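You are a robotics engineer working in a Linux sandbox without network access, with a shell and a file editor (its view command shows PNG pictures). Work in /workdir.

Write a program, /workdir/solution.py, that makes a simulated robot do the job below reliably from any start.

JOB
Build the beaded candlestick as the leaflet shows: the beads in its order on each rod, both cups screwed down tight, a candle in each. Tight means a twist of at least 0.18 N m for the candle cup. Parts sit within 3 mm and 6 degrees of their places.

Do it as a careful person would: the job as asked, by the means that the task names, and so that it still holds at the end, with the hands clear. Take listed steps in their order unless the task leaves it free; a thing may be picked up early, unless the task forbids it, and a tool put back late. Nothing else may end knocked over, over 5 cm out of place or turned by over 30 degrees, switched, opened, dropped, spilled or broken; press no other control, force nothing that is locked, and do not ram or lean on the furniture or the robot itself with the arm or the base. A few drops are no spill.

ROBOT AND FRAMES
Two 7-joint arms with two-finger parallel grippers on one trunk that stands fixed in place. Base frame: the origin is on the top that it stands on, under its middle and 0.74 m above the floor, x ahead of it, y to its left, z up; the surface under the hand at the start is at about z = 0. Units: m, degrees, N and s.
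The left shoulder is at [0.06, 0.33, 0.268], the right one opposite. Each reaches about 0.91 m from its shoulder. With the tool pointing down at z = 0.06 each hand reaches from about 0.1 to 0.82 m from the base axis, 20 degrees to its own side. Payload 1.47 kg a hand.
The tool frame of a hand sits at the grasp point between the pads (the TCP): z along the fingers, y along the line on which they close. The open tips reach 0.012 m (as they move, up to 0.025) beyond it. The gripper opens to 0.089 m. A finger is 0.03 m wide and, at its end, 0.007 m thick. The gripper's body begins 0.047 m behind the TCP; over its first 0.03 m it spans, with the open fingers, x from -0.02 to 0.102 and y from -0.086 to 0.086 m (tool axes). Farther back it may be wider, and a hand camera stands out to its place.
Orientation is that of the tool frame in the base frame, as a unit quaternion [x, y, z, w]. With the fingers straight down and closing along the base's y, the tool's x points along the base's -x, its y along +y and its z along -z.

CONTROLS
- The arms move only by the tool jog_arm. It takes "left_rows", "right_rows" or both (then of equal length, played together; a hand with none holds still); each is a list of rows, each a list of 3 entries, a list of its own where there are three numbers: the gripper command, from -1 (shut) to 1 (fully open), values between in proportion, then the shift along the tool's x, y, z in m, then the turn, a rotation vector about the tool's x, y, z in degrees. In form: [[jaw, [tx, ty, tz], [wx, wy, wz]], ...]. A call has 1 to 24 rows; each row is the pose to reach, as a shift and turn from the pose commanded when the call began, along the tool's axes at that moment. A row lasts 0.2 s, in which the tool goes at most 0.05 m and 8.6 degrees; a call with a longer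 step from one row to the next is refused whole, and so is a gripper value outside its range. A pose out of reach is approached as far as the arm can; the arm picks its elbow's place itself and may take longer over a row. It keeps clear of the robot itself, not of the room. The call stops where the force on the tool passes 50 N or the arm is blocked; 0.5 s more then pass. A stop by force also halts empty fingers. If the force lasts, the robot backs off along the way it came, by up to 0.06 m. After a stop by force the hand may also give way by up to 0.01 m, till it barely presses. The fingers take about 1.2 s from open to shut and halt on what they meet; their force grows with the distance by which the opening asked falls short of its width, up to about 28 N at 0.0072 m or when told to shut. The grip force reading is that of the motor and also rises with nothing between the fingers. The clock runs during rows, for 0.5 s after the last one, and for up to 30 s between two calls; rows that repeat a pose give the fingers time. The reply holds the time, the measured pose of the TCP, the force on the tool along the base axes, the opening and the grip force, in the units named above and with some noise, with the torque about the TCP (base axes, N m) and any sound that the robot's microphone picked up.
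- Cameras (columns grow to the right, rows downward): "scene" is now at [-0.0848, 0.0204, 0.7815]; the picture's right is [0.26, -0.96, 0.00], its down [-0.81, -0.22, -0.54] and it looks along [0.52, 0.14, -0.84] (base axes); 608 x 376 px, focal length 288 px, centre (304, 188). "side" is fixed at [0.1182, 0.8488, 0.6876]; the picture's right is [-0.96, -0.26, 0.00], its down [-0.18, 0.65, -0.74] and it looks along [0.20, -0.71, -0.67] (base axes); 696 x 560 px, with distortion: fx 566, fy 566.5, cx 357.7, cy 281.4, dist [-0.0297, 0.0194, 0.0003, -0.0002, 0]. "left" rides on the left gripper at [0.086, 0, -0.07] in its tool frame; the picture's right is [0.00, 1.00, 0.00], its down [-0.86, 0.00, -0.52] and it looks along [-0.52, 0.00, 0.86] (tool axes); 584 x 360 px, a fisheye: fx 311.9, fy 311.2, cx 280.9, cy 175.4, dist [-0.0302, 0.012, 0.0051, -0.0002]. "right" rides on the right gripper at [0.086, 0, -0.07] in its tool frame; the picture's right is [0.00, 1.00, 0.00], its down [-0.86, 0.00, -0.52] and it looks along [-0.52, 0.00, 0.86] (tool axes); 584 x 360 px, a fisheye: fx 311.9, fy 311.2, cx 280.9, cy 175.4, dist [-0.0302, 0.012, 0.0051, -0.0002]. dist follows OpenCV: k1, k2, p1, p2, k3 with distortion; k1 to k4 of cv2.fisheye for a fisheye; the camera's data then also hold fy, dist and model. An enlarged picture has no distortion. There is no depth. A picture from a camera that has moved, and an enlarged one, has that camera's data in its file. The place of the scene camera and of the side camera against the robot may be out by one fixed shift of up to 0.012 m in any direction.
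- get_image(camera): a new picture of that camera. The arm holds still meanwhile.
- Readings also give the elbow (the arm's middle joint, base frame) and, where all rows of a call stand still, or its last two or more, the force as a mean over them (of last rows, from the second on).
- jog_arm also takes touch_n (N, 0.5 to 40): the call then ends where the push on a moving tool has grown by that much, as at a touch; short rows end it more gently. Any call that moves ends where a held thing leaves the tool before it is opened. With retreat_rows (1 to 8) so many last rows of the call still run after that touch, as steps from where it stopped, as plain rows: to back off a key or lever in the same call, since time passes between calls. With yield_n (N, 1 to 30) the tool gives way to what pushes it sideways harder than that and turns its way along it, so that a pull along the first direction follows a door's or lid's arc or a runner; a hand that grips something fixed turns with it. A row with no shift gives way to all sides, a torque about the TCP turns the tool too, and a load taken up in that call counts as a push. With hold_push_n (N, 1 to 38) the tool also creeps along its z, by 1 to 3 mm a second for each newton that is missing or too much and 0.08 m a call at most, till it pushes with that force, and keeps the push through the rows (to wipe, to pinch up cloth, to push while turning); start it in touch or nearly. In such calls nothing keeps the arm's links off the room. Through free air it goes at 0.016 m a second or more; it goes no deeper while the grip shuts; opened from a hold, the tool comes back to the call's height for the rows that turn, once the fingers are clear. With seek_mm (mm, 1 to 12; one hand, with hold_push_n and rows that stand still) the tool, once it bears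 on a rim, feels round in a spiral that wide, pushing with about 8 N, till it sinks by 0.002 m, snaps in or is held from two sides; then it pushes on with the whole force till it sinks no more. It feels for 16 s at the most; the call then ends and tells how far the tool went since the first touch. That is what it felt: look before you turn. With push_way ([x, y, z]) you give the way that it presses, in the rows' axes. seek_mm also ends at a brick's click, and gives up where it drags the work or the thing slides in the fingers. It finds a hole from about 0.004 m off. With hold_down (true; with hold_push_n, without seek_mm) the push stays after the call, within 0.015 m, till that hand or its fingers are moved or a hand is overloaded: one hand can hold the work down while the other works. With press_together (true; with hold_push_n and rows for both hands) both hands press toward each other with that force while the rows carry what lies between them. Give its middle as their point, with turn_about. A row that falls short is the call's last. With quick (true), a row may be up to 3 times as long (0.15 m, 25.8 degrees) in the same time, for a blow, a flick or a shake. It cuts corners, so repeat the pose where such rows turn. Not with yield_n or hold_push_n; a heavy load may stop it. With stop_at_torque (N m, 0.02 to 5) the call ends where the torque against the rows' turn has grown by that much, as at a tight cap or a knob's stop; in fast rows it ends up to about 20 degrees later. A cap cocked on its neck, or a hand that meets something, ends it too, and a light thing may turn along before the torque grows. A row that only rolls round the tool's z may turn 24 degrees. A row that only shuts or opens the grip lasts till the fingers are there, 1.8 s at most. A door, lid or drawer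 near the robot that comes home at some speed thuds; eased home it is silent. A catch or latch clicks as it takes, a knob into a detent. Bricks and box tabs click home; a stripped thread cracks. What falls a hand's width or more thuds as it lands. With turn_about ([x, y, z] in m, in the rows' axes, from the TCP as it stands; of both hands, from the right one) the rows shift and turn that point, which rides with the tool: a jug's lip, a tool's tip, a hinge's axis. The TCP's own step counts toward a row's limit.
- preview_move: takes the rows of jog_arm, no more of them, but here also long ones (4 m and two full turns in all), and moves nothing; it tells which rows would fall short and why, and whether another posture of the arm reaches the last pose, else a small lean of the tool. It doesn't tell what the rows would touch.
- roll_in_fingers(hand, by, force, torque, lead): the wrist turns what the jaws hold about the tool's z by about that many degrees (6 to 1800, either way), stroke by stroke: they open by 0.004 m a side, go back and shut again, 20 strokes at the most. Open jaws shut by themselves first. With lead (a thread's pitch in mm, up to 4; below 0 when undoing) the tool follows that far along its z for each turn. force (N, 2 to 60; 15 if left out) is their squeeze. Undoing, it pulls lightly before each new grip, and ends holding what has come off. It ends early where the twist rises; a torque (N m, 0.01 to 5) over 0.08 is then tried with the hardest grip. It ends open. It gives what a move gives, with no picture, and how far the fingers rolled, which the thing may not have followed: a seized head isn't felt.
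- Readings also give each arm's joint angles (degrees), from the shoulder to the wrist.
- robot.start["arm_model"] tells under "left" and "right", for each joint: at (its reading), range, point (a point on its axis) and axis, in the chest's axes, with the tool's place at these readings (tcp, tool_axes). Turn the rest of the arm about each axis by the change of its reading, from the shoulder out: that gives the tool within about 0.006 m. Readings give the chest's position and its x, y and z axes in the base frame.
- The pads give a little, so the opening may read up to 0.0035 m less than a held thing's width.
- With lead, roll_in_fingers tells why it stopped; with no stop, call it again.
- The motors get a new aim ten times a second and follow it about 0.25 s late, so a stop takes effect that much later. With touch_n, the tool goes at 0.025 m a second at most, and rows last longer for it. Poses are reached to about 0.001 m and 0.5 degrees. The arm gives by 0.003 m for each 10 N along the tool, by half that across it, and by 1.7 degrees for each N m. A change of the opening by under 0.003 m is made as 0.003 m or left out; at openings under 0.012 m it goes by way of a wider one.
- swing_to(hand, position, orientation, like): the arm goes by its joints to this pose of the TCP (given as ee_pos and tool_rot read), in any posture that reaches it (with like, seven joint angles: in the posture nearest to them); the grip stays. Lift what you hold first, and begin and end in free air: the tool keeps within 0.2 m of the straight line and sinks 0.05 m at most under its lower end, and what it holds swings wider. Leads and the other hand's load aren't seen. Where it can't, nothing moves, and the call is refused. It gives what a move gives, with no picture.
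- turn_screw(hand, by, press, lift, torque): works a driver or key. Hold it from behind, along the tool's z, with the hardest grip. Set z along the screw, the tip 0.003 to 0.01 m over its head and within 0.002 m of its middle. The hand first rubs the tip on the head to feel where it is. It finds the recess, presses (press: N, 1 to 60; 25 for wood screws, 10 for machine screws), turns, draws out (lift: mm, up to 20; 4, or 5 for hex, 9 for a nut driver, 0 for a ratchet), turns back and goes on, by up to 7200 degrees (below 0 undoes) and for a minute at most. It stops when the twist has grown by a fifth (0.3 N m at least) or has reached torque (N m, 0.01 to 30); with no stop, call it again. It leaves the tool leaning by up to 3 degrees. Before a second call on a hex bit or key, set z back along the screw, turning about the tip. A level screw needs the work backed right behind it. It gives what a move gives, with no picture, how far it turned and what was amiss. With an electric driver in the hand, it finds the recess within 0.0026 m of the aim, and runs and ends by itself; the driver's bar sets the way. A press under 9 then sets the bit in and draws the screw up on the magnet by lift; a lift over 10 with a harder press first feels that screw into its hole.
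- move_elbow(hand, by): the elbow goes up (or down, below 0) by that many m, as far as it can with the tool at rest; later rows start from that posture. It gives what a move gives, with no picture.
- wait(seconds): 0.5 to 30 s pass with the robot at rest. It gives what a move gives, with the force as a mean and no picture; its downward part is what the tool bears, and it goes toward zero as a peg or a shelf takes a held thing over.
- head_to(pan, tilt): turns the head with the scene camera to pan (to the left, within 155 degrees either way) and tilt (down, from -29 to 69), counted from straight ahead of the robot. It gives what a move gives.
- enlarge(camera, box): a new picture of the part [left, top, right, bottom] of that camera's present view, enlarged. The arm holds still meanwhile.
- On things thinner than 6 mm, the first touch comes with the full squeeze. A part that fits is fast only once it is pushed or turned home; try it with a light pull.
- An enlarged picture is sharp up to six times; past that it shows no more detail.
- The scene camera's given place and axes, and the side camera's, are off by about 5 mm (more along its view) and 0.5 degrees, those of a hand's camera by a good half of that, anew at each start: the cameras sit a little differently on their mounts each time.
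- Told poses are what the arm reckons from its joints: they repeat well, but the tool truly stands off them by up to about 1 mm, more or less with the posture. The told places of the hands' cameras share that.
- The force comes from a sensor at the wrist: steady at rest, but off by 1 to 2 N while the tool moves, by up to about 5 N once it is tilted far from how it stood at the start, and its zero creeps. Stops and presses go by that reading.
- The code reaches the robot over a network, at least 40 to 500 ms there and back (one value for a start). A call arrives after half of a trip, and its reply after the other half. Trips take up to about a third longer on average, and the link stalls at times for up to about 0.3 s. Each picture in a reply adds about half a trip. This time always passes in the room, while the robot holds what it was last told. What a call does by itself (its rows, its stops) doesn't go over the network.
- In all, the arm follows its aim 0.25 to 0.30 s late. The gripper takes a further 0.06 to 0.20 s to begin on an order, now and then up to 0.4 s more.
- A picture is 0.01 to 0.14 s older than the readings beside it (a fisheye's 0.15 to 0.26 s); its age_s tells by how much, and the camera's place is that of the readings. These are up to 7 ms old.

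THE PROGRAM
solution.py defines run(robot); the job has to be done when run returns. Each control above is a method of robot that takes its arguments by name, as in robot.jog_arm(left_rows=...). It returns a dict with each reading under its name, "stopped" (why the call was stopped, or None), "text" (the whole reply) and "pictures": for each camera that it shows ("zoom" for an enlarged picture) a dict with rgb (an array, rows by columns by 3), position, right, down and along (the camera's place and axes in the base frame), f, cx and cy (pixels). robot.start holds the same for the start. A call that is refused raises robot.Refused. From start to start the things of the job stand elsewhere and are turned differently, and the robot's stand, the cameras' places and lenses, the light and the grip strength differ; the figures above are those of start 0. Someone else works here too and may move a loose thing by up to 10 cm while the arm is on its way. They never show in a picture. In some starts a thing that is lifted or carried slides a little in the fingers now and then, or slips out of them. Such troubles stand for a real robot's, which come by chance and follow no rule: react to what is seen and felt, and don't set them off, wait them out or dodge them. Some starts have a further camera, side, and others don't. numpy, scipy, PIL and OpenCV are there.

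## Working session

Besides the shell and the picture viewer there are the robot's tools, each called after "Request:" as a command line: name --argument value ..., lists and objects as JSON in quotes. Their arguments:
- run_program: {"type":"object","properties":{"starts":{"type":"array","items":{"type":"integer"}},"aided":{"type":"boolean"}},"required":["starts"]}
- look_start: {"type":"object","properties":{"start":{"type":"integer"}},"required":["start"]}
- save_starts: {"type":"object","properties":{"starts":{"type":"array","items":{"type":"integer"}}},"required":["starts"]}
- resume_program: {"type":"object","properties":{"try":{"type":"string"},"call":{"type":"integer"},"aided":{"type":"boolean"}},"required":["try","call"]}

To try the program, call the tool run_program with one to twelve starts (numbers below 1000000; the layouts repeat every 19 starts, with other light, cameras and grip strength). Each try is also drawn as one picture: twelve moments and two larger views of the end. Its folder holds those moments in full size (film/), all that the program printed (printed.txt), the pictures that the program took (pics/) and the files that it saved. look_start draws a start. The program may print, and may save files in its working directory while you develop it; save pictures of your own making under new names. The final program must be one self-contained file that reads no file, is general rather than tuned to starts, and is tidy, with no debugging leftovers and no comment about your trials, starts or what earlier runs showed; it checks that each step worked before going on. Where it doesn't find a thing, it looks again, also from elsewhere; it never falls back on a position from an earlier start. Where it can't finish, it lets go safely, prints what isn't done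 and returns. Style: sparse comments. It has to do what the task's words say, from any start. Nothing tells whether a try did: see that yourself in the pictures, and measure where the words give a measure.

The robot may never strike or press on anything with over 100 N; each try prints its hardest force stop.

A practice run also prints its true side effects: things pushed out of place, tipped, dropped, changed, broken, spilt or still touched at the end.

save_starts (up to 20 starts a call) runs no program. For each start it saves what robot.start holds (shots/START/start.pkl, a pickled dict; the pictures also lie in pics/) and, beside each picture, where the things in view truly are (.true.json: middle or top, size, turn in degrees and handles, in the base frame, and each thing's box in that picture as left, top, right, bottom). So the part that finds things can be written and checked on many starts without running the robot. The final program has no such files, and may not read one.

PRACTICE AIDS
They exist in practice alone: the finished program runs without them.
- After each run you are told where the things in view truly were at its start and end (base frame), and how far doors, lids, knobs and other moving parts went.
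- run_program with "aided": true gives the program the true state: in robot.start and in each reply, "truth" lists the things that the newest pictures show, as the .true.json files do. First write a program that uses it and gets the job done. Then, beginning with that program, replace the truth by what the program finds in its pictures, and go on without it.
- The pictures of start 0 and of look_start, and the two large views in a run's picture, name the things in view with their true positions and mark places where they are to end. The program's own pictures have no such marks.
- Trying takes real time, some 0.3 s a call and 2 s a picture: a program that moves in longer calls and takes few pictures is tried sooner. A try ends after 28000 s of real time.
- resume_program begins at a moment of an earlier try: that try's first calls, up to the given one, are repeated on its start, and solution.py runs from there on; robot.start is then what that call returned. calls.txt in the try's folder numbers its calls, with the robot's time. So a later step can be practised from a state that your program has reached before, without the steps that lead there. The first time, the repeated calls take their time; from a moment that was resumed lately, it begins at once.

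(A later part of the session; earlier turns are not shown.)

```bash
cd /workdir && cat src/70_job.py
```

```text
# ---------------------------------------------------------------- the job

STATIONS = {"left": (0.62, 0.52, 0.42, 0.32, 0.22, 0.12), "right": (0.02, -0.08, -0.18, -0.28, -0.36)}
TILES = ([85, 0, 290, 205], [272, 0, 477, 205])
TIGHT_TWIST, ASKED_TWIST = 0.22, 0.3


class Lost(Trouble):
    """Something isn't where it was last seen."""


class Job:
    def __init__(self, robot):
        self.rig, self.world = Rig(robot), None
        self.held, self.rest, self.calibrated = dict.fromkeys(HANDS), {}, set()

    # getting about

    def space(self, hand, things=None, other_arm=None):
        return Space(hand, self.world.room, self.world.slabs, self.world.things() if things is None else things,
                     self.rig.balls(other(hand)) if other_arm is None else other_arm)

    def spaces(self, but=None):
        """Each arm's free space while the other one rests, and under None that of a hand alone."""
        things = self.world.things(but)
        spaces = {hand: self.space(hand, things, whole_arm_balls(other(hand), self.rest[other(hand)], FULL_OPEN))
                  for hand in HANDS}
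        return {**spaces, None: self.space("left", things, np.zeros((0, 4)))}

    def boxes(self, hand):
        return self.held[hand].boxes if self.held[hand] else hand_boxes(self.rig.width(hand))

    def near(self):
        return {hand: self.rig.joints(hand) for hand in HANDS}

    def swing(self, hand, q):
        self.rig.swing(self.space(hand, np.vstack([self.world.things(), self.world.headroom()])), q, self.boxes(hand))

    def go(self, hand, poses):
        """Swings to the best of some (place, axes, cost)."""
        space, boxes, options = self.space(hand), self.boxes(hand), []
        for p, R, extra in poses:
            if space.hand_gap(np.array([p]), R, boxes)[0] > 0.01:
                q, cost = ranked_postures(space, p, R, boxes, self.rig.joints(hand))
                options += list(zip(cost[:1] + extra, q))
        for _, q in sorted(options, key=lambda option: option[0])[:4]:
            with suppress(Trouble):
                self.swing(hand, q)
                return q
        raise Trouble(f"the {hand} hand finds no way")

    def park(self, hand):
        if hand in self.rest:
            if np.abs(self.rig.joints(hand) - self.rest[hand]).max() < 0.15:
                return
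            with suppress(Trouble):
                return self.swing(hand, self.rest[hand])
        side = 1 if hand == "left" else -1
        self.rest[hand] = self.go(hand, [
            (np.array([x, side * y, z]), tool_down(side * yaw, tilt), -3 * (z + y))
            for x, y, z, yaw, tilt in product((0.2, 0.26), (0.3, 0.35, 0.42), (0.3, 0.42), (0, 60, -60), (0, 25))])

    def is_clear(self, space, waypoints, R):
        """Whether hand and arm get through straight moves from here."""
        hand, boxes = space.hand, self.boxes(space.hand)
        q, (at, R0) = self.rig.joints(hand), self.rig.aim[hand]
        least = min(0.007, space.hand_gap(at[None], R0, boxes)[0] - 0.001)
        for p in waypoints:
            line = np.linspace(at, p, int(np.linalg.norm(p - at) / 0.008) + 2)[1:]
            if space.hand_gap(line, R, boxes).min() < least:
                return False
            at, (q, share) = p, follow_line(space, q, p, R, boxes)
            if share < 1:
                return False
        return True

    def way_to(self, space, p, R):
        """Waypoints to a place nearby, straight or over what is between; or None."""
        at = self.rig.aim[space.hand][0]
        arches = [[np.r_[at[:2], z], np.r_[p[:2], z], p] for z in max(at[2], p[2]) + np.array([0, 0.04, 0.1])]
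        return next((way for way in [[p]] + arches if self.is_clear(space, way, R)), None)

    def feel_along(self, hand, way, R):
        for p in way:
            if self.rig.line(hand, p, R, touch_n=6):
                self.check_hold(hand)
                raise Lost(f"the {hand} hand met something")

    def travel(self, hand, p, R):
        way = self.way_to(self.space(hand), p, R)
        if way is None:
            raise Trouble("no clear line for the hand")
        self.feel_along(hand, way, R)

    def rise(self, hand):
        """Lifts a hand straight up till it is above the rods, or as far as the arm goes."""
        (p, R), boxes = self.rig.aim[hand], self.boxes(hand)
        lift = self.world.stand.top + 0.02 - p[2] - (box_corners(boxes) @ R[2]).min()
        if lift > 0.005:
            share = follow_line(self.space(hand), self.rig.joints(hand), p + lift * UP, R, boxes)[1]
            if share and self.rig.line(hand, p + share * lift * UP, touch_n=12):
                self.check_hold(hand)
                raise Lost(f"the {hand} hand caught on something")

    def check_hold(self, hand):
        hold = self.held[hand]
        if hold and self.rig.width(hand) < 0.6 * min(2 * hold.kind.radius, hold.kind.height):
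            self.held[hand] = None
            raise Lost(f"the {hold.kind.name} slipped out of the fingers")

    # looking

    def peek(self, hand, bases, R, targets, before=()):
        """Moves to where the targets show, near one of the bases and away from earlier views, and takes a picture."""
        ring = np.vstack([(0, 0, 0), circles([(r, 0) for r in (0.02, 0.033, 0.046, 0.06, 0.075)], 12)[0]])
        places, hold, space = (np.array(bases)[:, None] + ring).reshape(-1, 3), self.held[hand], self.space(hand)
        balls = hold.balls if hold else ()
        cost = 8 * np.linalg.norm(places - bases[0], axis=1) - 4 * visible_share(places, R, self.boxes(hand), balls, targets)
        for view in before:
            middle = targets.mean(0)
            cost += 0.08 * np.maximum(20 - angle_between(unit(places + R @ MOUNT_AT - middle), unit(view.at - middle)), 0)
        cost[space.hand_gap(places, R, self.boxes(hand)) < 0.007] = np.inf
        for i in np.argsort(cost)[:min(30, np.isfinite(cost).sum())]:
            way = self.way_to(space, places[i], R)
            if way:
                self.feel_along(hand, way, R)
                self.check_hold(hand)
                p, R = self.rig.pose(hand)
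                shown = targets.mean(0) + 0.01 * CORNERS + (targets - targets.mean(0))[:, None]
                return self.rig.look(hand, np.vstack([shown.reshape(-1, 3)] + ([p + hold.hull @ R.T] if hold else [])))
        raise Trouble("no place to look from")

    def read_room(self):
        views = []
        for pan, tilt in ((8, 60), (-10, 52), (25, 52)):
            self.rig.call("head_to", pan=pan, tilt=tilt)
            views.append(self.rig.enlarge("scene", [60, 40, 548, 342]))
            side = side_wall(views)
            back = side and back_wall(views, side)
            if back:
                leaflet = find_leaflet(views, np.array([back - 0.235, side + 0.687, 0]), (0.07, 0.11), 0.004)
                return Room(side + 0.015, back, *leaflet)
        raise Trouble("the walls weren't found")

    def measure_wall(self):
        """The right elbow works close to the side wall, so the right hand has a closer look at it."""
        room = self.world.room
        self.go("right", [((0.33, -0.28, 0.42) - R @ MOUNT_AT, R, abs(turn) * 0.03) for turn in range(-30, 31, 15)
                          for R in [tool_down(turn - 90, -16)]])
        wall = side_wall([self.rig.enlarge("right", [90, 0, 470, 200])])
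        if wall and abs(wall - room.side_wall) < 0.05:
            room.side_wall = wall + 0.003

    def calibrate(self, hand):
        rig, views = self.rig, []
        for opening, sides in ((FULL_OPEN, (1, -1)), (0.03, (0,))):
            width = rig.grip(hand, opening)
            p, R = rig.pose(hand)
            for side in sides:
                middle = (0, side * (width / 2 + 0.003), tip_reach(width) - 0.016)
                views.append(rig.look(hand, p + (middle + CORNERS * (0.013, 0.022, 0.013)) @ R.T))
        offset, share = mount_error(views)
        if share > 0.3:
            rig.offset[hand] = offset
            self.calibrated.add(hand)

    def tiles(self, hand, sway):
        """Pictures of one hand's half of the table from above."""
        views = []
        for i, y in enumerate(STATIONS[hand]):
            camera = np.array([0.31 + 0.05 * (-1) ** (i + sway), y + 0.02 * math.sin(2 * sway), 0.38])
            with suppress(Trouble):
                self.go(hand, [(camera - R @ MOUNT_AT, R, abs(turn) * 0.03) for yaw, turn in product((90, -90), range(-30, 31, 15))
                               for R in [tool_down(yaw + turn, -16)]])
                if hand not in self.calibrated:
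                    self.calibrate(hand)
                if not self.held[hand] and self.rig.opening[hand] < FULL_OPEN:
                    self.rig.grip(hand, FULL_OPEN)
                views += [self.rig.enlarge(hand, box) for box in TILES]
        if not views:
            raise Trouble(f"the {hand} hand can't look at the table")
        self.rig.grey[hand] = table_tone(views)
        for view in views:
            view.grey = np.r_[np.median(tones(view.rgb[::8, ::8])[..., 0]), self.rig.grey[hand][1:]]
        return [view.without(1.15 * self.held[hand].hull) for view in views] if self.held[hand] else views

    def survey(self):
        world, room, views = self.world, self.world.room, []
        for hand in HANDS:
            self.park(other(hand))
            views += self.tiles(hand, world.surveys)
        self.park("right")
        room.leaflet, room.leaflet_yaw = find_leaflet(views, room.leaflet, (0.03, 0.03), 0.003)
        for view in views:
            view.hide_room(room)
        world.read(views, [hold.kind for hold in self.held.values() if hold])
        world.surveys += 1

    # taking parts

    def choose(self, parts, rod):
        """The grasp and approach for one of the parts, fit for putting it on the rod unless that is None."""
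        stand = self.world.stand
        placer = None if rod is None else Placer(stand, rod, self.spaces(), self.near())
        for rise, play, least in ((stand.top + 0.025, FINGER_PLAY, 0.001), (0.11, FINGER_PLAY, 0.001), (0.11, 0.0025, -0.0015)):
            best = choose_grasp(parts, self.spaces, placer, rise, self.near(), play, least)
            if best:
                return best
        return None

    def pick(self, grasp, down):
        rig, world, hand, part = self.rig, self.world, down.hand, grasp.part
        kind = part.kind
        self.park(other(hand))
        rig.grip(hand, grasp.opening)
        self.swing(hand, down.q)
        views, targets = [], part.at + kind.hull[::5] @ frame_on(part.axis).T
        for _ in range(2):
            views.append(self.peek(hand, grasp.p + np.outer((0.055, 0.085, 0.12, 0.17), UP), grasp.R, targets, views))
        seen = locate_closely(part, views, world.slabs)
        note("seen", kind.name, seen.at, seen.axis, "d", (seen.at - part.at) * 1000, "edges %.2f colour %.2f" % (seen.edges, seen.colour))
        if seen.score < 0.3:
            raise Lost(f"the {kind.name} isn't where it was")
        # A small shift is the survey's own error, which the neighbours share.
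        close = np.linalg.norm((seen.at - part.at)[:2]) < 0.004
        shifted = settled(seen, world.slabs, np.r_[(part if close else seen).at[:2], seen.at[2]])
        shift = np.clip(seen.at - shifted.at, (-1, -1, -0.001), (1, 1, 0.0003))
        shifted.failed, shifted.seen_closely = part.failed, True
        world.parts[world.parts.index(part)] = shifted
        space = self.spaces(shifted)[None]
        alike = [option for option in grasp_options(shifted, space, grasp.opening / 2 - kind.radius)
                 if np.trace(option.R.T @ grasp.R) > 2.88 and option.hold.axis @ grasp.hold.axis > 0.999
                 and abs((option.hold.at - grasp.hold.at) @ grasp.hold.axis) < 0.008]
        alike = alike and with_clearance(alike, space, min(0.001, grasp.opening / 2 - kind.radius - 0.004))
        if not alike:
            if not part.seen_closely:
                shifted.failed = list(part.failed)
            raise Trouble(f"the {kind.name} lies otherwise than it seemed")
        grasp = min(alike, key=lambda option: option.cost + 60 * np.linalg.norm(option.hold.at - grasp.hold.at)
                    + 3 - np.trace(option.R.T @ grasp.R))
        p, R = grasp.p + shift, grasp.R
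        self.travel(hand, np.r_[p[:2], max(rig.aim[hand][0][2], p[2] + 0.05)], R)
        rig.line(hand, p, touch_n=5)
        note("down", (rig.pose(hand)[0] - p) * 1000, rig.force(hand), "hold", grasp.hold.at, grasp.hold.axis)
        if rig.pose(hand)[0][2] > p[2] + 0.002:
            raise Trouble(f"the fingers didn't get round the {kind.name}")
        width = rig.grip(hand, 0)
        note("grip", width, rig.force(hand))
        if abs(width - 2 * kind.radius) > 0.0025:
            rig.grip(hand, grasp.opening)
            raise Lost(f"the fingers missed the {kind.name}")
        p, R = rig.pose(hand)
        self.held[hand] = Hold(kind, (seen.at - p) @ R * (1, 0, 1), grasp.hold.axis, 3.0 if seen.axis[2] == 1 else 10.0)
        world.parts.remove(shifted)
        self.rise(hand)
        self.check_hold(hand)

    def set_down(self, hand):
        """Puts the held part on a free spot of the table, as near upright as the hand gets it."""
        rig, world, hold = self.rig, self.world, self.held[hand]
        space, spots = self.space(hand), TABLE[48:180:8, ::8].reshape(-1, 3)
        spots = spots[np.linalg.norm(spots - SHOULDER[hand] * (1, 1, 0), axis=1) < 0.55]
        room = np.minimum.reduce([ball_gaps(as_balls(spots, 0)[:, None], np.vstack([space.things[::3], TRUNK_BALLS])),
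                                  world.room.gap(spots)] + [slab.outside(spots) for slab in world.slabs])
        spots = spots[np.argsort(-np.minimum(room, 0.08) + 0.1 * np.abs(spots - (0.33, 0.1, 0)).sum(1))[:6]]
        turns = [tool_down(0, tilt) for tilt in range(-70, 31, 5)]
        ups = [(R @ hold.axis)[2] for R in turns]
        tilts = np.degrees(np.arccos(np.clip(np.abs(ups) if hold.kind.is_bead else ups, -1, 1)))
        unsteady = tilts if hold.kind is DISH else np.minimum(tilts, np.abs(tilts - 90) + 6)
        for k, spot, yaw in product(np.argsort(unsteady), spots, np.radians(np.arange(0, 360, 30))):
            R = about(2, yaw) @ turns[k]
            low = spot - R @ hold.at + hold.kind.depth_below(R @ hold.axis) * UP
            low[2] = max(low[2], -(box_corners(hold.releasing) @ R[2]).min())
            if space.hand_gap(low + np.outer((0.001, 0.05, 0.1, 0.2), UP), R, hold.releasing, 0.01).min() > 0.008:
                down = approach(space, low, R, world.stand.top + 0.025, hold.boxes, rig.joints(hand))
                if down:
                    self.swing(hand, down.q)
                    rig.line(hand, low + 0.006 * UP, touch_n=4)
                    rig.line(hand, low, speed=0.01, touch_n=3)
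                    self.let_go(hand)
                    return
        raise Trouble("no room to put the part down")

    def let_go(self, hand):
        self.rig.grip(hand, 2 * (self.held[hand].kind.radius + FINGER_PLAY))
< truncated lines 288-300 >
... parts),
                                key=lambda part: min(np.linalg.norm(part.at - wanted.at) for wanted in parts))
            best = next(filter(None, (self.choose([part], None) for part in neighbours[:3])), None)
        if not best:
            raise Lost(f"no {kind.name} can be gripped")
        grasp, down = best
        note("grasp", kind.name, down.hand, "at", grasp.part.at, grasp.part.axis, "cost %.2f" % grasp.cost, "z", grasp.R[:, 2], direct)
        try:
            self.pick(grasp, down)
        except Trouble:
            grasp.part.failed.append(grasp.R)
            raise
        if not direct:
            self.set_down(down.hand)
            raise Lost(f"a {grasp.part.kind.name} was moved to get at it")

    # putting parts on

    def aim_at(self, hand, rod, onto):
        """Looks at the rod's mouth and at the held part; returns how far above its nominal height the mouth shows."""
        stand, hold = self.world.stand, self.held[hand]
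        shape, at = stand.landmark(rod)
        targets = at + shape.hull[::3] + 0.003 * unit(shape.hull[::3] * (1, 1, 0))
        views = []
        for low in (0, stand.top + 0.005 - stand.mouth(rod)[2]):
            views.append(self.peek(hand, onto.high - np.outer((low, low / 2, -0.02), UP), onto.R, targets, views))
            hold.at, hold.axis, share = locate_held(hold, views[-1:])
            fit = locate_upright(shape, [view.without(hold.at + 1.05 * (hold.hull - hold.at)) for view in views], at, 0.009)
            note("aim", "hold", hold.at * 1000, hold.axis, "%.2f" % share, "mouth", fit.at, (fit.at - at) * 1000, "%.2f" % fit.share)
            if fit.share < 0.3:
                raise Lost("the rod isn't where it was")
        if share < 0.25:
            raise Trouble(f"the {hold.kind.name} doesn't show well in the fingers")
        stand.tips[rod][:2] = fit.at[:2]
        return fit.at[2] - at[2]

    def put_on(self, hand, rod):
        rig, stand, hold = self.rig, self.world.stand, self.held[hand]
        kind = hold.kind
        self.park(other(hand))
        onto = Placer(stand, rod, self.spaces(), self.near()).plan(hand, hold)
        if not onto:
            hold.failures += 9
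            raise Trouble(f"the {kind.name} can't go on as it is held")
        self.swing(hand, onto.q)
        higher = self.aim_at(hand, rod, onto)
        if angle_between(onto.R @ hold.axis, UP) > 15:
            raise Trouble(f"the {kind.name} has turned in the fingers")
        R, placer = turn_between(onto.R @ hold.axis, UP) @ onto.R, Placer(stand, rod, self.spaces(), self.near())
        mouth, trim = placer.mouth + higher * UP, higher * UP
        self.travel(hand, placer.tcp(hold, R, mouth[2] + 0.02), R)
        lowest = placer.lowest(hand, hold, rig.joints(hand), R, mouth[2] + 0.02)
        if lowest is None:
            raise Trouble(f"the {kind.name} can't be lowered as it is held")

        def lower(z, **options):
            stop = rig.line(hand, placer.tcp(hold, R, z) + trim, R, **options)
            self.check_hold(hand)
            p, turned = rig.pose(hand)
            return stop, mouth - (p + turned @ hold.bottom)

        stop, off = lower(placer.mouth[2] + 0.009, speed=0.05, touch_n=5)
        trim[:2] += off[:2]
        free = rig.force(hand)
        for _ in range(3):
            stop, off = lower(max(placer.mouth[2] - 0.008, lowest), speed=0.01, touch_n=4.5)
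            push = rig.force(hand) - free
            note("enter", bool(stop), off * 1000, push)
            if off[2] > (0.0012 if kind is CUP else 0.0045):
                break
            # An early touch shows that the part is farther along the camera's sight than was thought.
            sight = unit(hold.at - MOUNT_AT)
            if off[2] < -0.001 and (R @ sight)[2] < -0.4:
                farther = sight * off[2] / (R @ sight)[2]
                hold.at, hold.taken = hold.at + farther, (hold.taken[0] + farther, hold.taken[1])
            else:
                trim[:2] += np.clip(0.0005 * push[:2], -0.001, 0.001)
            rig.line(hand, rig.pose(hand)[0] + 0.004 * UP, R)
            lower(placer.mouth[2] + 0.004, speed=0.05)
        else:
            raise Trouble(f"the {kind.name} didn't go on")
        for _ in range(3 if kind is not CUP else 0):
            if np.linalg.norm(push[:2]) > 1.2:
                trim[:2] += 0.0007 * unit(push[:2])
            stop, off = lower(lowest, touch_n=6)
            push = rig.force(hand) - free
            note("lower", bool(stop), off * 1000, push, "fall %.3f" % (mouth[2] - off[2] - placer.seat))
            if not stop or mouth[2] - off[2] < lowest + 0.005:
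                break
        stand.stacks[rod].append(kind)
        self.let_go(hand)
        self.confirm(hand, rod)

    def confirm(self, hand, rod):
        """Sees that the newest part sits on its rod; in doubt, looks for it on the table."""
        stand, views, share = self.world.stand, [], 0.2
        part, (p, R) = stand.parts(rod)[-1], self.rig.aim[hand]
        kind = part.kind
        for _ in range(3):
            with suppress(Trouble):
                views.append(self.peek(hand, p + np.outer((0, 0.03), UP), R, part.at + kind.hull[::5], views))
                fit = locate_upright(kind, views, part.at, 0.005)
                share, colour = fit.share, colour_share(kind, views, fit.at, UP)
                note("confirm", (fit.at - part.at) * 1000, "%.2f %.2f" % (share, colour))
                if share > 0.28 and colour > 0.3:
                    return
        stand.stacks[rod].pop()
        self.survey()
        loose = sorted((part for part in self.world.parts if part.kind is kind), key=lambda part: part.score)
        missing = kind.count - (stand.stacks[TALL] + stand.stacks[SHORT]).count(kind)
        if share < 0.17 or len(loose) == missing and loose[0].score > 0.42:
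            raise Trouble(f"the {kind.name} didn't stay on")
        stand.stacks[rod].append(kind)
        if len(loose) == missing:
            self.world.parts.remove(loose[0])

    def recover(self, trouble, attempt):
        note("TROUBLE", trouble)
        lost = isinstance(trouble, Lost) or attempt % 3 == 2
        for hand in HANDS:
            try:
                self.rise(hand)
                self.check_hold(hand)
            except Lost:
                lost = True
        for hand, hold in self.held.items():
            if hold:
                hold.failures += 1
                if hold.failures > 3:
                    self.set_down(hand)
                    lost = True
        if lost:
            self.survey()

    def persist(self, step):
        """Runs a step till it works, looking again after each trouble."""
        for attempt in range(10):
            try:
                return step()
            except Trouble as trouble:
                reason = trouble
            with suppress(Trouble):
                self.recover(reason, attempt)
        raise reason

    def add(self, rod):
        """Brings the next part of the leaflet onto a rod."""
        stack = self.world.stand.stacks[rod]
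        kind, count = (LEAFLET_ORDER[rod] + (CANDLE,))[len(stack)], len(stack)

        def step():
            for hand, hold in self.held.items():
                if hold and hold.kind is not kind:
                    self.set_down(hand)
                    raise Lost("a part was put down")
            if len(stack) == count:
                if not any(self.held.values()):
                    self.fetch(kind, rod)
                self.put_on(next(hand for hand in HANDS if self.held[hand]), rod)
            if kind is CUP:
                self.tighten(rod)

        self.persist(step)

    # screwing the cups down

    def plan_screwing(self, rod):
        """The approaches of the hand that turns the cup and of the one that holds the base down."""
        stand, shut = self.world.stand, hand_boxes(0)
        cup, plate, rise = stand.parts(rod)[-1], stand.plate, stand.top + 0.025
        low, boxes = cup.at + 0.024 * UP, hand_boxes(2 * CUP.radius + 0.012)
        sweep = as_balls(low + circles([(0.085, 0.076), (0.04, 0.06), (0.04, 0.12)], 16)[0], 0.035)
        things, corners, presses = self.world.things(), box_corners(shut)[:16], []
        spots = list(product((-0.012, 0, 0.012), (0.028, -0.028))) + list(product((0.081, -0.081), (0.018, 0, -0.018)))
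        for (x, y), yaw, tilt, roll in product(spots, range(0, 360, 30), (30, 42, 54), range(0, 360, 90)):
            R = tool_down(math.degrees(plate.yaw) + yaw, tilt) @ about(2, math.radians(roll))
            tips = corners @ R.T
            p = plate.world((x, y), plate.top) - tips[tips[:, 2] < tips[:, 2].min() + 0.002].mean(0)
            presses.append((p, R))
        space = self.space("left", np.vstack([things, sweep]), np.zeros((0, 4)))
        p, R = (np.array(column) for column in zip(*presses))
        gap = np.min([space.hand_gap(p + 0.012 * UP - back * R[:, :, 2], R, shut, 0.01) for back in (0, 0.03, 0.07, 0.12)], 0)
        presses = [presses[i] for i in np.argsort(-gap)[:(gap > 0.008).sum()]]
        best, best_cost = None, np.inf
        for hand, space in list(self.spaces().items())[:2]:
            overs = [approach(space, low, tool_down(yaw), 0.07, boxes, self.rig.joints(hand)) for yaw in range(0, 360, 30)]
            overs = [over._replace(cost=over.cost + 0.3 * abs(over.q[6])) for over in overs if over]
            if not overs:
                continue
            over, helper = min(overs, key=lambda over: over.cost), other(hand)
            arm = whole_arm_balls(hand, over.q, 0.04) + (0, 0, 0, 0.015)
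            space, found = self.space(helper, things, np.vstack([arm, arm - (0, 0, 0.07, 0), sweep])), 0
            for p, R in presses:
                high = p + 0.012 * UP - 0.16 * R[:, 2]
                if found < 12 and space.hand_gap(np.linspace(p + 0.012 * UP, high, 6), R, shut, 0.01).min() > 0.008:
                    press = approach(space, p, R, high - p, shut, self.rig.joints(helper))
                    found += bool(press)
                    if press and over.cost + press.cost < best_cost:
                        best, best_cost = (over, press), over.cost + press.cost
        if not best:
            raise Trouble("the hands can't both get at the candlestick")
        return best

    def twist(self, hand):
        """Turns the cup on with the hardest grip and returns the twist that it stood."""
        rig = self.rig
        rig.aim[hand] = rig.pose(hand)
        opening, (p, R) = rig.opening[hand], rig.aim[hand]
        if abs(rig.grip(hand, 0) - 2 * CUP.radius) > 0.003:
            rig.grip(hand, opening)
            raise Lost("the cup isn't between the fingers")
        before = rig.state[hand + "_wrist_torque"][2]
        rig.call("jog_arm", **{hand + "_rows": [[-1, [0, 0, 0], [0, 0, 1.0 * k]] for k in range(1, 15)]}, stop_at_torque=ASKED_TWIST)
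        twist = rig.state[hand + "_wrist_torque"][2] - before
        note("twist", twist, rig.state["stopped"])
        rig.grip(hand, opening)
        rig.aim[hand] = rig.pose(hand)
        return twist

    def tighten(self, rod):
        rig, stand = self.rig, self.world.stand
        over, press = self.plan_screwing(rod)
        hand, helper = over.hand, press.hand
        note("screw", hand, np.degrees(over.q), "press", press.low, press.R[:, 2], np.degrees(press.q))
        self.park(helper)
        rig.grip(hand, 2 * CUP.radius + 0.012)
        self.swing(hand, over.q)
        cup, views = stand.parts(rod)[-1], []
        for _ in range(2):
            views.append(self.peek(hand, over.low + np.outer((0.05, 0.08), UP), over.R, cup.at + CUP.hull[::5], views))
        fit = locate_upright(CUP, views, cup.at, 0.009)
        note("cup", (fit.at - cup.at) * 1000, "%.2f" % fit.share)
        if fit.share < 0.3:
            raise Lost("the cup isn't where it was")
        stand.tips[rod][:2] = fit.at[:2]
        self.travel(hand, over.low + fit.at - cup.at + 0.05 * UP, over.R)
        rig.grip(helper, 0)
        self.swing(helper, press.q)
        try:
            self.feel_along(helper, [press.low + 0.012 * UP], press.R)
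            if not rig.line(helper, press.low - 0.006 * UP, speed=0.01, touch_n=3):
                raise Lost("the base isn't under the finger")
            rig.call("jog_arm", **{helper + "_rows": [[-1, [0, 0, 0], [0, 0, 0]]] * 8},
                     hold_push_n=15, hold_down=True, push_way=(-press.R[2]).tolist())
            rig.aim[helper] = rig.pose(helper)
            note("pressing", rig.pose(helper)[0] - press.low, rig.force(helper))
            last = locate_upright(CUP, [rig.look(hand, fit.at + 1.3 * CUP.hull)], fit.at, 0.004)
            note("cup again", (last.at - fit.at) * 1000, "%.2f" % last.share)
            self.feel_along(hand, [over.low + (last.at if last.share > 0.3 else fit.at) - cup.at], over.R)
            for _ in range(8):
                reply = rig.call("roll_in_fingers", hand=hand, by=1080, lead=1, torque=ASKED_TWIST, force=15)
                rig.aim[hand], rig.opening[hand] = rig.pose(hand), rig.width(hand)
                note("rolled", reply.get("fingers rolled"), reply["stopped"], rig.pose(hand)[0], rig.force(helper))
                if reply["stopped"] and self.twist(hand) > TIGHT_TWIST:
                    stand.tight[rod] = True
                    break
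        finally:
            rig.line(hand, rig.aim[hand][0] + 0.04 * UP, touch_n=12)
            rig.line(helper, rig.aim[helper][0] + 0.012 * UP)
            rig.line(helper, press.high, press.R, touch_n=12)
            self.rise(helper)
        if not stand.tight[rod]:
            raise Trouble("the cup didn't get tight")

    def build(self):
        self.world = World(self.read_room())
        with suppress(Trouble):
            self.park("right")
            self.measure_wall()
        self.persist(self.survey)
        for step in range(len(LEAFLET_ORDER[TALL])):
            for rod in (TALL, SHORT):
                if step < len(LEAFLET_ORDER[rod]):
                    self.add(rod)
        for rod in (SHORT, TALL):
            self.add(rod)

    def finish(self):
        for hand in HANDS:
            with suppress(Trouble):
                self.rise(hand)
                if self.held[hand]:
                    self.set_down(hand)
                self.park(hand)

    def report(self):
        for rod, name in enumerate(ROD_NAMES):
            stand = self.world.stand if self.world else Stand()
            missing = [kind.name for kind in (LEAFLET_ORDER[rod] + (CANDLE,))[len(stand.stacks[rod]):]]
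            if CUP in stand.stacks[rod] and not stand.tight[rod]:
                missing.insert(0, "tightening the cup")
            print(f"{name} rod: " + ("not done: " + ", ".join(missing) if missing else "done"))


def run(robot):
    job = Job(robot)
    try:
        job.build()
    except Trouble as trouble:
        print("Stopped:", trouble)
    if job.world:
        job.finish()
    job.report()
```

```bash
cd /workdir && sed -n 284,304p src/70_job.py; cat src/00_head.py src/50_rig.py src/55_world.py
```

```text
        raise Trouble("no room to put the part down")

    def let_go(self, hand):
        self.rig.grip(hand, 2 * (self.held[hand].kind.radius + FINGER_PLAY))
        self.held[hand] = None
        self.rise(hand)

    def fetch(self, kind, rod):
        """Takes a part of a kind; or moves one, or what is in its way, to where it can be taken."""
        parts = [part for part in self.world.parts if part.kind is kind]
        if not parts:
            raise Lost(f"no {kind.name} is to be seen")
        best = self.choose(parts, rod)
        direct = bool(best)
        best = best or self.choose(parts, None)
        if not best:
            neighbours = sorted((part for part in self.world.parts if part not in parts),
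                                key=lambda part: min(np.linalg.norm(part.at - wanted.at) for wanted in parts))
            best = next(filter(None, (self.choose([part], None) for part in neighbours[:3])), None)
        if not best:
            raise Lost(f"no {kind.name} can be gripped")
import copy
import math
from collections import namedtuple
from contextlib import suppress
from functools import reduce
from itertools import product

import cv2
import numpy as np
from scipy.spatial.transform import Rotation



# ---------------------------------------------------------------- moving and looking

HANDS = ("left", "right")


class Trouble(Exception):
    """A step didn't work; the caller looks again and tries another way."""


def other(hand):
    return HANDS[hand == "left"]


class Rig:
    """The robot, with the poses and openings that it was last told."""

    def __init__(self, robot):
        self.robot, self.state = robot, robot.start
        self.aim = {hand: self.pose(hand) for hand in HANDS}
        self.opening = {hand: self.width(hand) for hand in HANDS}
        self.offset = {camera: np.zeros(6) for camera in HANDS + ("scene",)}
        self.grey, self.rng = {}, np.random.default_rng(0)

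    def call(self, name, **arguments):
        try:
            reply = getattr(self.robot, name)(**arguments)
        except self.robot.Refused as refusal:
            raise Trouble(f"{name} was refused: {refusal}") from None
        if "left_ee_pos" in reply:
            self.state = reply
        return reply

    def pose(self, hand):
        return np.array(self.state[hand + "_ee_pos"]), Rotation.from_quat(self.state[hand + "_tool_rot"]).as_matrix()

    def joints(self, hand):
        return np.radians(self.state[hand + "_joint angles"])

    def width(self, hand):
        return self.state[hand + "_gripper_width"]

    def force(self, hand):
        return np.array(self.state[hand + "_contact_force"])

    def balls(self, hand):
        return whole_arm_balls(hand, self.joints(hand), self.width(hand))

    def jaw(self, hand):
        return float(np.clip(2 * self.opening[hand] / FULL_OPEN - 1, -1, 1))

    def grip(self, hand, opening):
        self.opening[hand] = min(opening, FULL_OPEN)
        self.call("jog_arm", **{hand + "_rows": [[self.jaw(hand), [0, 0, 0], [0, 0, 0]]] * 2})
        return self.width(hand)

    def line(self, hand, p, R=None, speed=0.15, **options):
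        """A straight move of the tool; returns why it was stopped, or None."""
        R = self.aim[hand][1] if R is None else R
        while True:
            p0, R0 = self.aim[hand]
            shift, turn = R0.T @ (p - p0), Rotation.from_matrix(R0.T @ R).as_rotvec(degrees=True)
            count = int(max(np.linalg.norm(shift) / (0.2 * speed), np.linalg.norm(turn) / 7.5)) + 1
            shares = [min(i / count, 1) for i in range(1, min(count + 1, 24) + 1)]
            rows = [[self.jaw(hand), (shift * s).tolist(), (turn * s).tolist()] for s in shares]
            reply = self.call("jog_arm", **{hand + "_rows": rows}, **options)
            share = shares[-1]
            self.aim[hand] = p0 + share * (p - p0), R0 @ Rotation.from_rotvec(turn * share, degrees=True).as_matrix()
            missed = np.linalg.norm(self.pose(hand)[0] - self.aim[hand][0]) > 0.005
            if reply["stopped"] or missed:
                self.aim[hand] = self.pose(hand)
                return reply["stopped"] or "the arm fell short"
            if share == 1:
                return None

    def swing(self, space, goal, boxes):
        hand = space.hand
        route = joint_route(space, self.joints(hand), goal, boxes, self.rng)
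        if route is None:
            raise Trouble("no clear way for the arm")
        legs = list(zip(route, route[1:]))
        while legs:
            a, b = legs.pop(0)
            origins, axes = link_frames(hand, np.linspace(a, b, 9))
            tcp = origins[6]
            if (np.linalg.norm(tcp - np.linspace(tcp[0], tcp[-1], 9), axis=1).max() > 0.08
                    or tcp[:, 2].min() < tcp[[0, -1], 2].min() - 0.02):
                legs[:0] = [(a, (a + b) / 2), ((a + b) / 2, b)]
                continue
            reply = self.call("swing_to", hand=hand, position=tcp[-1].tolist(), like=np.degrees(b).tolist(),
                              orientation=Rotation.from_matrix(axes[6][-1]).as_quat().tolist())
            self.aim[hand] = tcp[-1], axes[6][-1]
            elbows = link_frames(hand, np.array([b, self.joints(hand)]))[0][2]
            if reply["stopped"] or np.linalg.norm(elbows[0] - elbows[1]) > 0.04 or abs(self.joints(hand)[5] - b[5]) > 0.3:
                self.aim[hand] = self.pose(hand)
                raise Trouble(f"the swing went astray: {reply['stopped']}")

    def enlarge(self, camera, box):
        reply = self.call("enlarge", camera=camera, box=[int(round(edge)) for edge in box])
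        view = View(reply["pictures"]["zoom"], self.offset[camera])
        view.camera, view.grey = camera, self.grey.get(camera, view.grey)
        view.hide_balls(TRUNK_BALLS - (0, 0, 0, 0.003))
        for hand in HANDS:
            view.hide_balls(self.balls(hand)[:(BALL_LINK <= 4).sum() if hand == camera else None])
        if camera in HANDS:
            view.width = self.width(camera)
            view.hide_hand(view.width)
        return view

    def look(self, hand, points):
        """An enlarged picture that takes in the points."""
        p, R = self.pose(hand)
        pixels = fisheye_pixel((points - p) @ R)
        half = max(np.ptp(pixels, axis=0).max() / 2 + 12, 48)
        middle = np.clip((pixels.min(0) + pixels.max(0)) / 2, 12, np.subtract(FISHEYE_SIZE, 12))
        return self.enlarge(hand, np.r_[np.maximum(middle - half, 0), np.minimum(middle + half, FISHEYE_SIZE)])


def fisheye_pixel(local):
    """Where points of the tool's frame show in the hand's camera."""
    c = (local - MOUNT_AT) @ MOUNT_AXES.T
    angle = np.arctan2(np.hypot(c[..., :1], c[..., 1:2]), c[..., 2:])
    return (281, 175) + 312 * angle * (1 - 0.025 * angle ** 2) * unit(c[..., :2])


# ---------------------------------------------------------------- what stands on the table

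TALL, SHORT = 0, 1
ROD_NAMES = ("tall", "short")
LEAFLET_ORDER = ((SPACER, ROUND, DISC, BARREL, DISC, ROUND, SMALL, SPACER, DISH, CUP),
                 (SPACER, BARREL, DISC, SMALL, ROUND, SPACER, DISH, CUP))
TIP_HEIGHTS, FIRST_SEAT, CUP_ENTRY = (0.172, 0.136), 0.017, 0.002
PEGS = list(product((-0.06, 0, 0.06), (-0.1, -0.043, 0.014))) + [(0.008, 0.088), (-0.058, 0.088)]
RING = (0.066, 0.088)


class Stand:
    """The base plate with its two rods and what is on them."""

    def __init__(self):
        self.stacks, self.tight, self.tips = ([], []), [False, False], []

    def stand_on(self, plate, way):
        self.tips = [plate.world((way * x, 0), z) for x, z in zip((0.05, -0.05), TIP_HEIGHTS)]

    @property
    def plate(self):
        along = self.tips[TALL] - self.tips[SHORT]
        return Slab(np.mean(self.tips, 0)[:2], math.atan2(along[1], along[0]), PLATE_HALF, PLATE_TOP)

    def seats(self, rod):
        """The height of each part's bottom, and of the next one's."""
        seats = [FIRST_SEAT]
        for kind in self.stacks[rod]:
            if kind is CUP and not self.tight[rod]:
                seats[-1] = TIP_HEIGHTS[rod] - CUP_ENTRY
            seats.append(seats[-1] + {DISH: 0.005, CUP: 0.015}.get(kind, kind.height))
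        return seats

    def parts(self, rod):
        return [Part(kind, np.r_[self.tips[rod][:2], seat - kind.bottom], UP)
                for kind, seat in zip(self.stacks[rod], self.seats(rod))]

    def mouth(self, rod):
        """Where the next part's bottom enters: the rod's tip or the cup's rim."""
        if CUP in self.stacks[rod]:
            return self.parts(rod)[self.stacks[rod].index(CUP)].at + CUP.top * UP
        return self.tips[rod]

    def landmark(self, rod):
        """The shape by which the mouth is found, and its place."""
        if CUP in self.stacks[rod]:
            return CUP, self.mouth(rod) - CUP.top * UP
        bare = TIP_HEIGHTS[rod] - self.seats(rod)[-1]
        return next(end for end in ROD_ENDS if -end.bottom < bare), self.tips[rod]

    def balls(self, rod):
        tip = self.tips[rod]
        shaft = np.linspace(tip - 0.003 * UP, tip * (1, 1, 0), 50)
        collar = tip * (1, 1, 0) + circles((0.011, FIRST_SEAT), 16)[0]
        return np.vstack([as_balls(shaft, 0.003), as_balls(collar, 0)] + [part.balls for part in self.parts(rod)])

    @property
    def top(self):
        return max([TIP_HEIGHTS[TALL]] + [part.at[2] + part.kind.top for rod in (TALL, SHORT) for part in self.parts(rod)[-1:]])

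    def support(self, views):
        """How well the pictures show the rods' ends and the uppermost parts where they are thought to be."""
        shifts, total = grid(0.004, 0.001), 0.0
        for rod in (TALL, SHORT):
            for shape, at in [self.landmark(rod)] + [(part.kind, part.at) for part in self.parts(rod)[-1:]]:
                total += pose_scores(shape, views, at + shifts, UP + 0 * shifts, 0.0006)[1].max()
        return total


class World:
    def __init__(self, room):
        self.room, self.stand, self.boards, self.parts, self.surveys = room, Stand(), [], [], 0

    @property
    def slabs(self):
        return self.boards + ([self.stand.plate] if self.stand.tips else [])

    def things(self, but=None):
        """Balls round everything on the table."""
        balls = [part.balls for part in self.parts if part is not but]
        balls += [as_balls(slab.rim(0.005)[0] - 0.003 * UP, 0) for slab in self.slabs]
        for board, side in zip(self.boards, (-1, 1)):
            balls.append(as_balls(board.world(np.multiply(PEGS, (1, side)), board.top + 0.004), 0.0025))
            ring = circles([(0.017, 0.016), (0.012, 0.016), (0.017, 0.008)], 22)[0]
            balls.append(as_balls(board.world(np.multiply(RING, (1, side)), board.top) + ring, 0.0005))
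        balls += [self.stand.balls(rod) for rod in range(len(self.stand.tips))]
        return np.vstack(balls + [np.zeros((0, 4))])

    def headroom(self):
        """Large balls over wherever the rods may be, to keep the swings above them."""
        middle = self.stand.plate.middle if self.stand.tips else (0.3, 0.13)
        return as_balls(grid(0.1, 0.05) + np.r_[middle, self.stand.top - 0.055], 0.055)

    def read(self, views, held):
        """Finds the boards, the base and the loose parts."""
        self.boards = sorted(slab_guesses(views, BOARD_HALF, BOARD_TOP, [], 2), key=lambda board: board.middle[1])
        options = []
        for plate, way in product(slab_guesses(views, PLATE_HALF, PLATE_TOP, self.boards, 2), (1, -1)):
            self.stand.stand_on(plate, way)
            options.append((self.stand.support(views) + 2 * plate.score, self.stand.tips))
        self.stand.tips = max(options, key=lambda option: option[0])[1]
        free = self.room.gap(TABLE) > 0.005
        for foot in ((0, 0, 0), *SHOULDER.values()):
            free &= np.linalg.norm((TABLE - foot)[..., :2], axis=-1) > 0.066
        for rod, tip in enumerate(self.stand.tips):
            free &= np.linalg.norm((TABLE - tip)[..., :2], axis=-1) > 0.018
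            for view, part in product(views, self.stand.parts(rod)):
                view.hide(part.at + 1.1 * part.kind.hull)
        used = self.stand.stacks[TALL] + self.stand.stacks[SHORT] + held
        self.parts = find_parts(views, self.slabs, free, {kind: kind.count - used.count(kind) for kind in KINDS})
```

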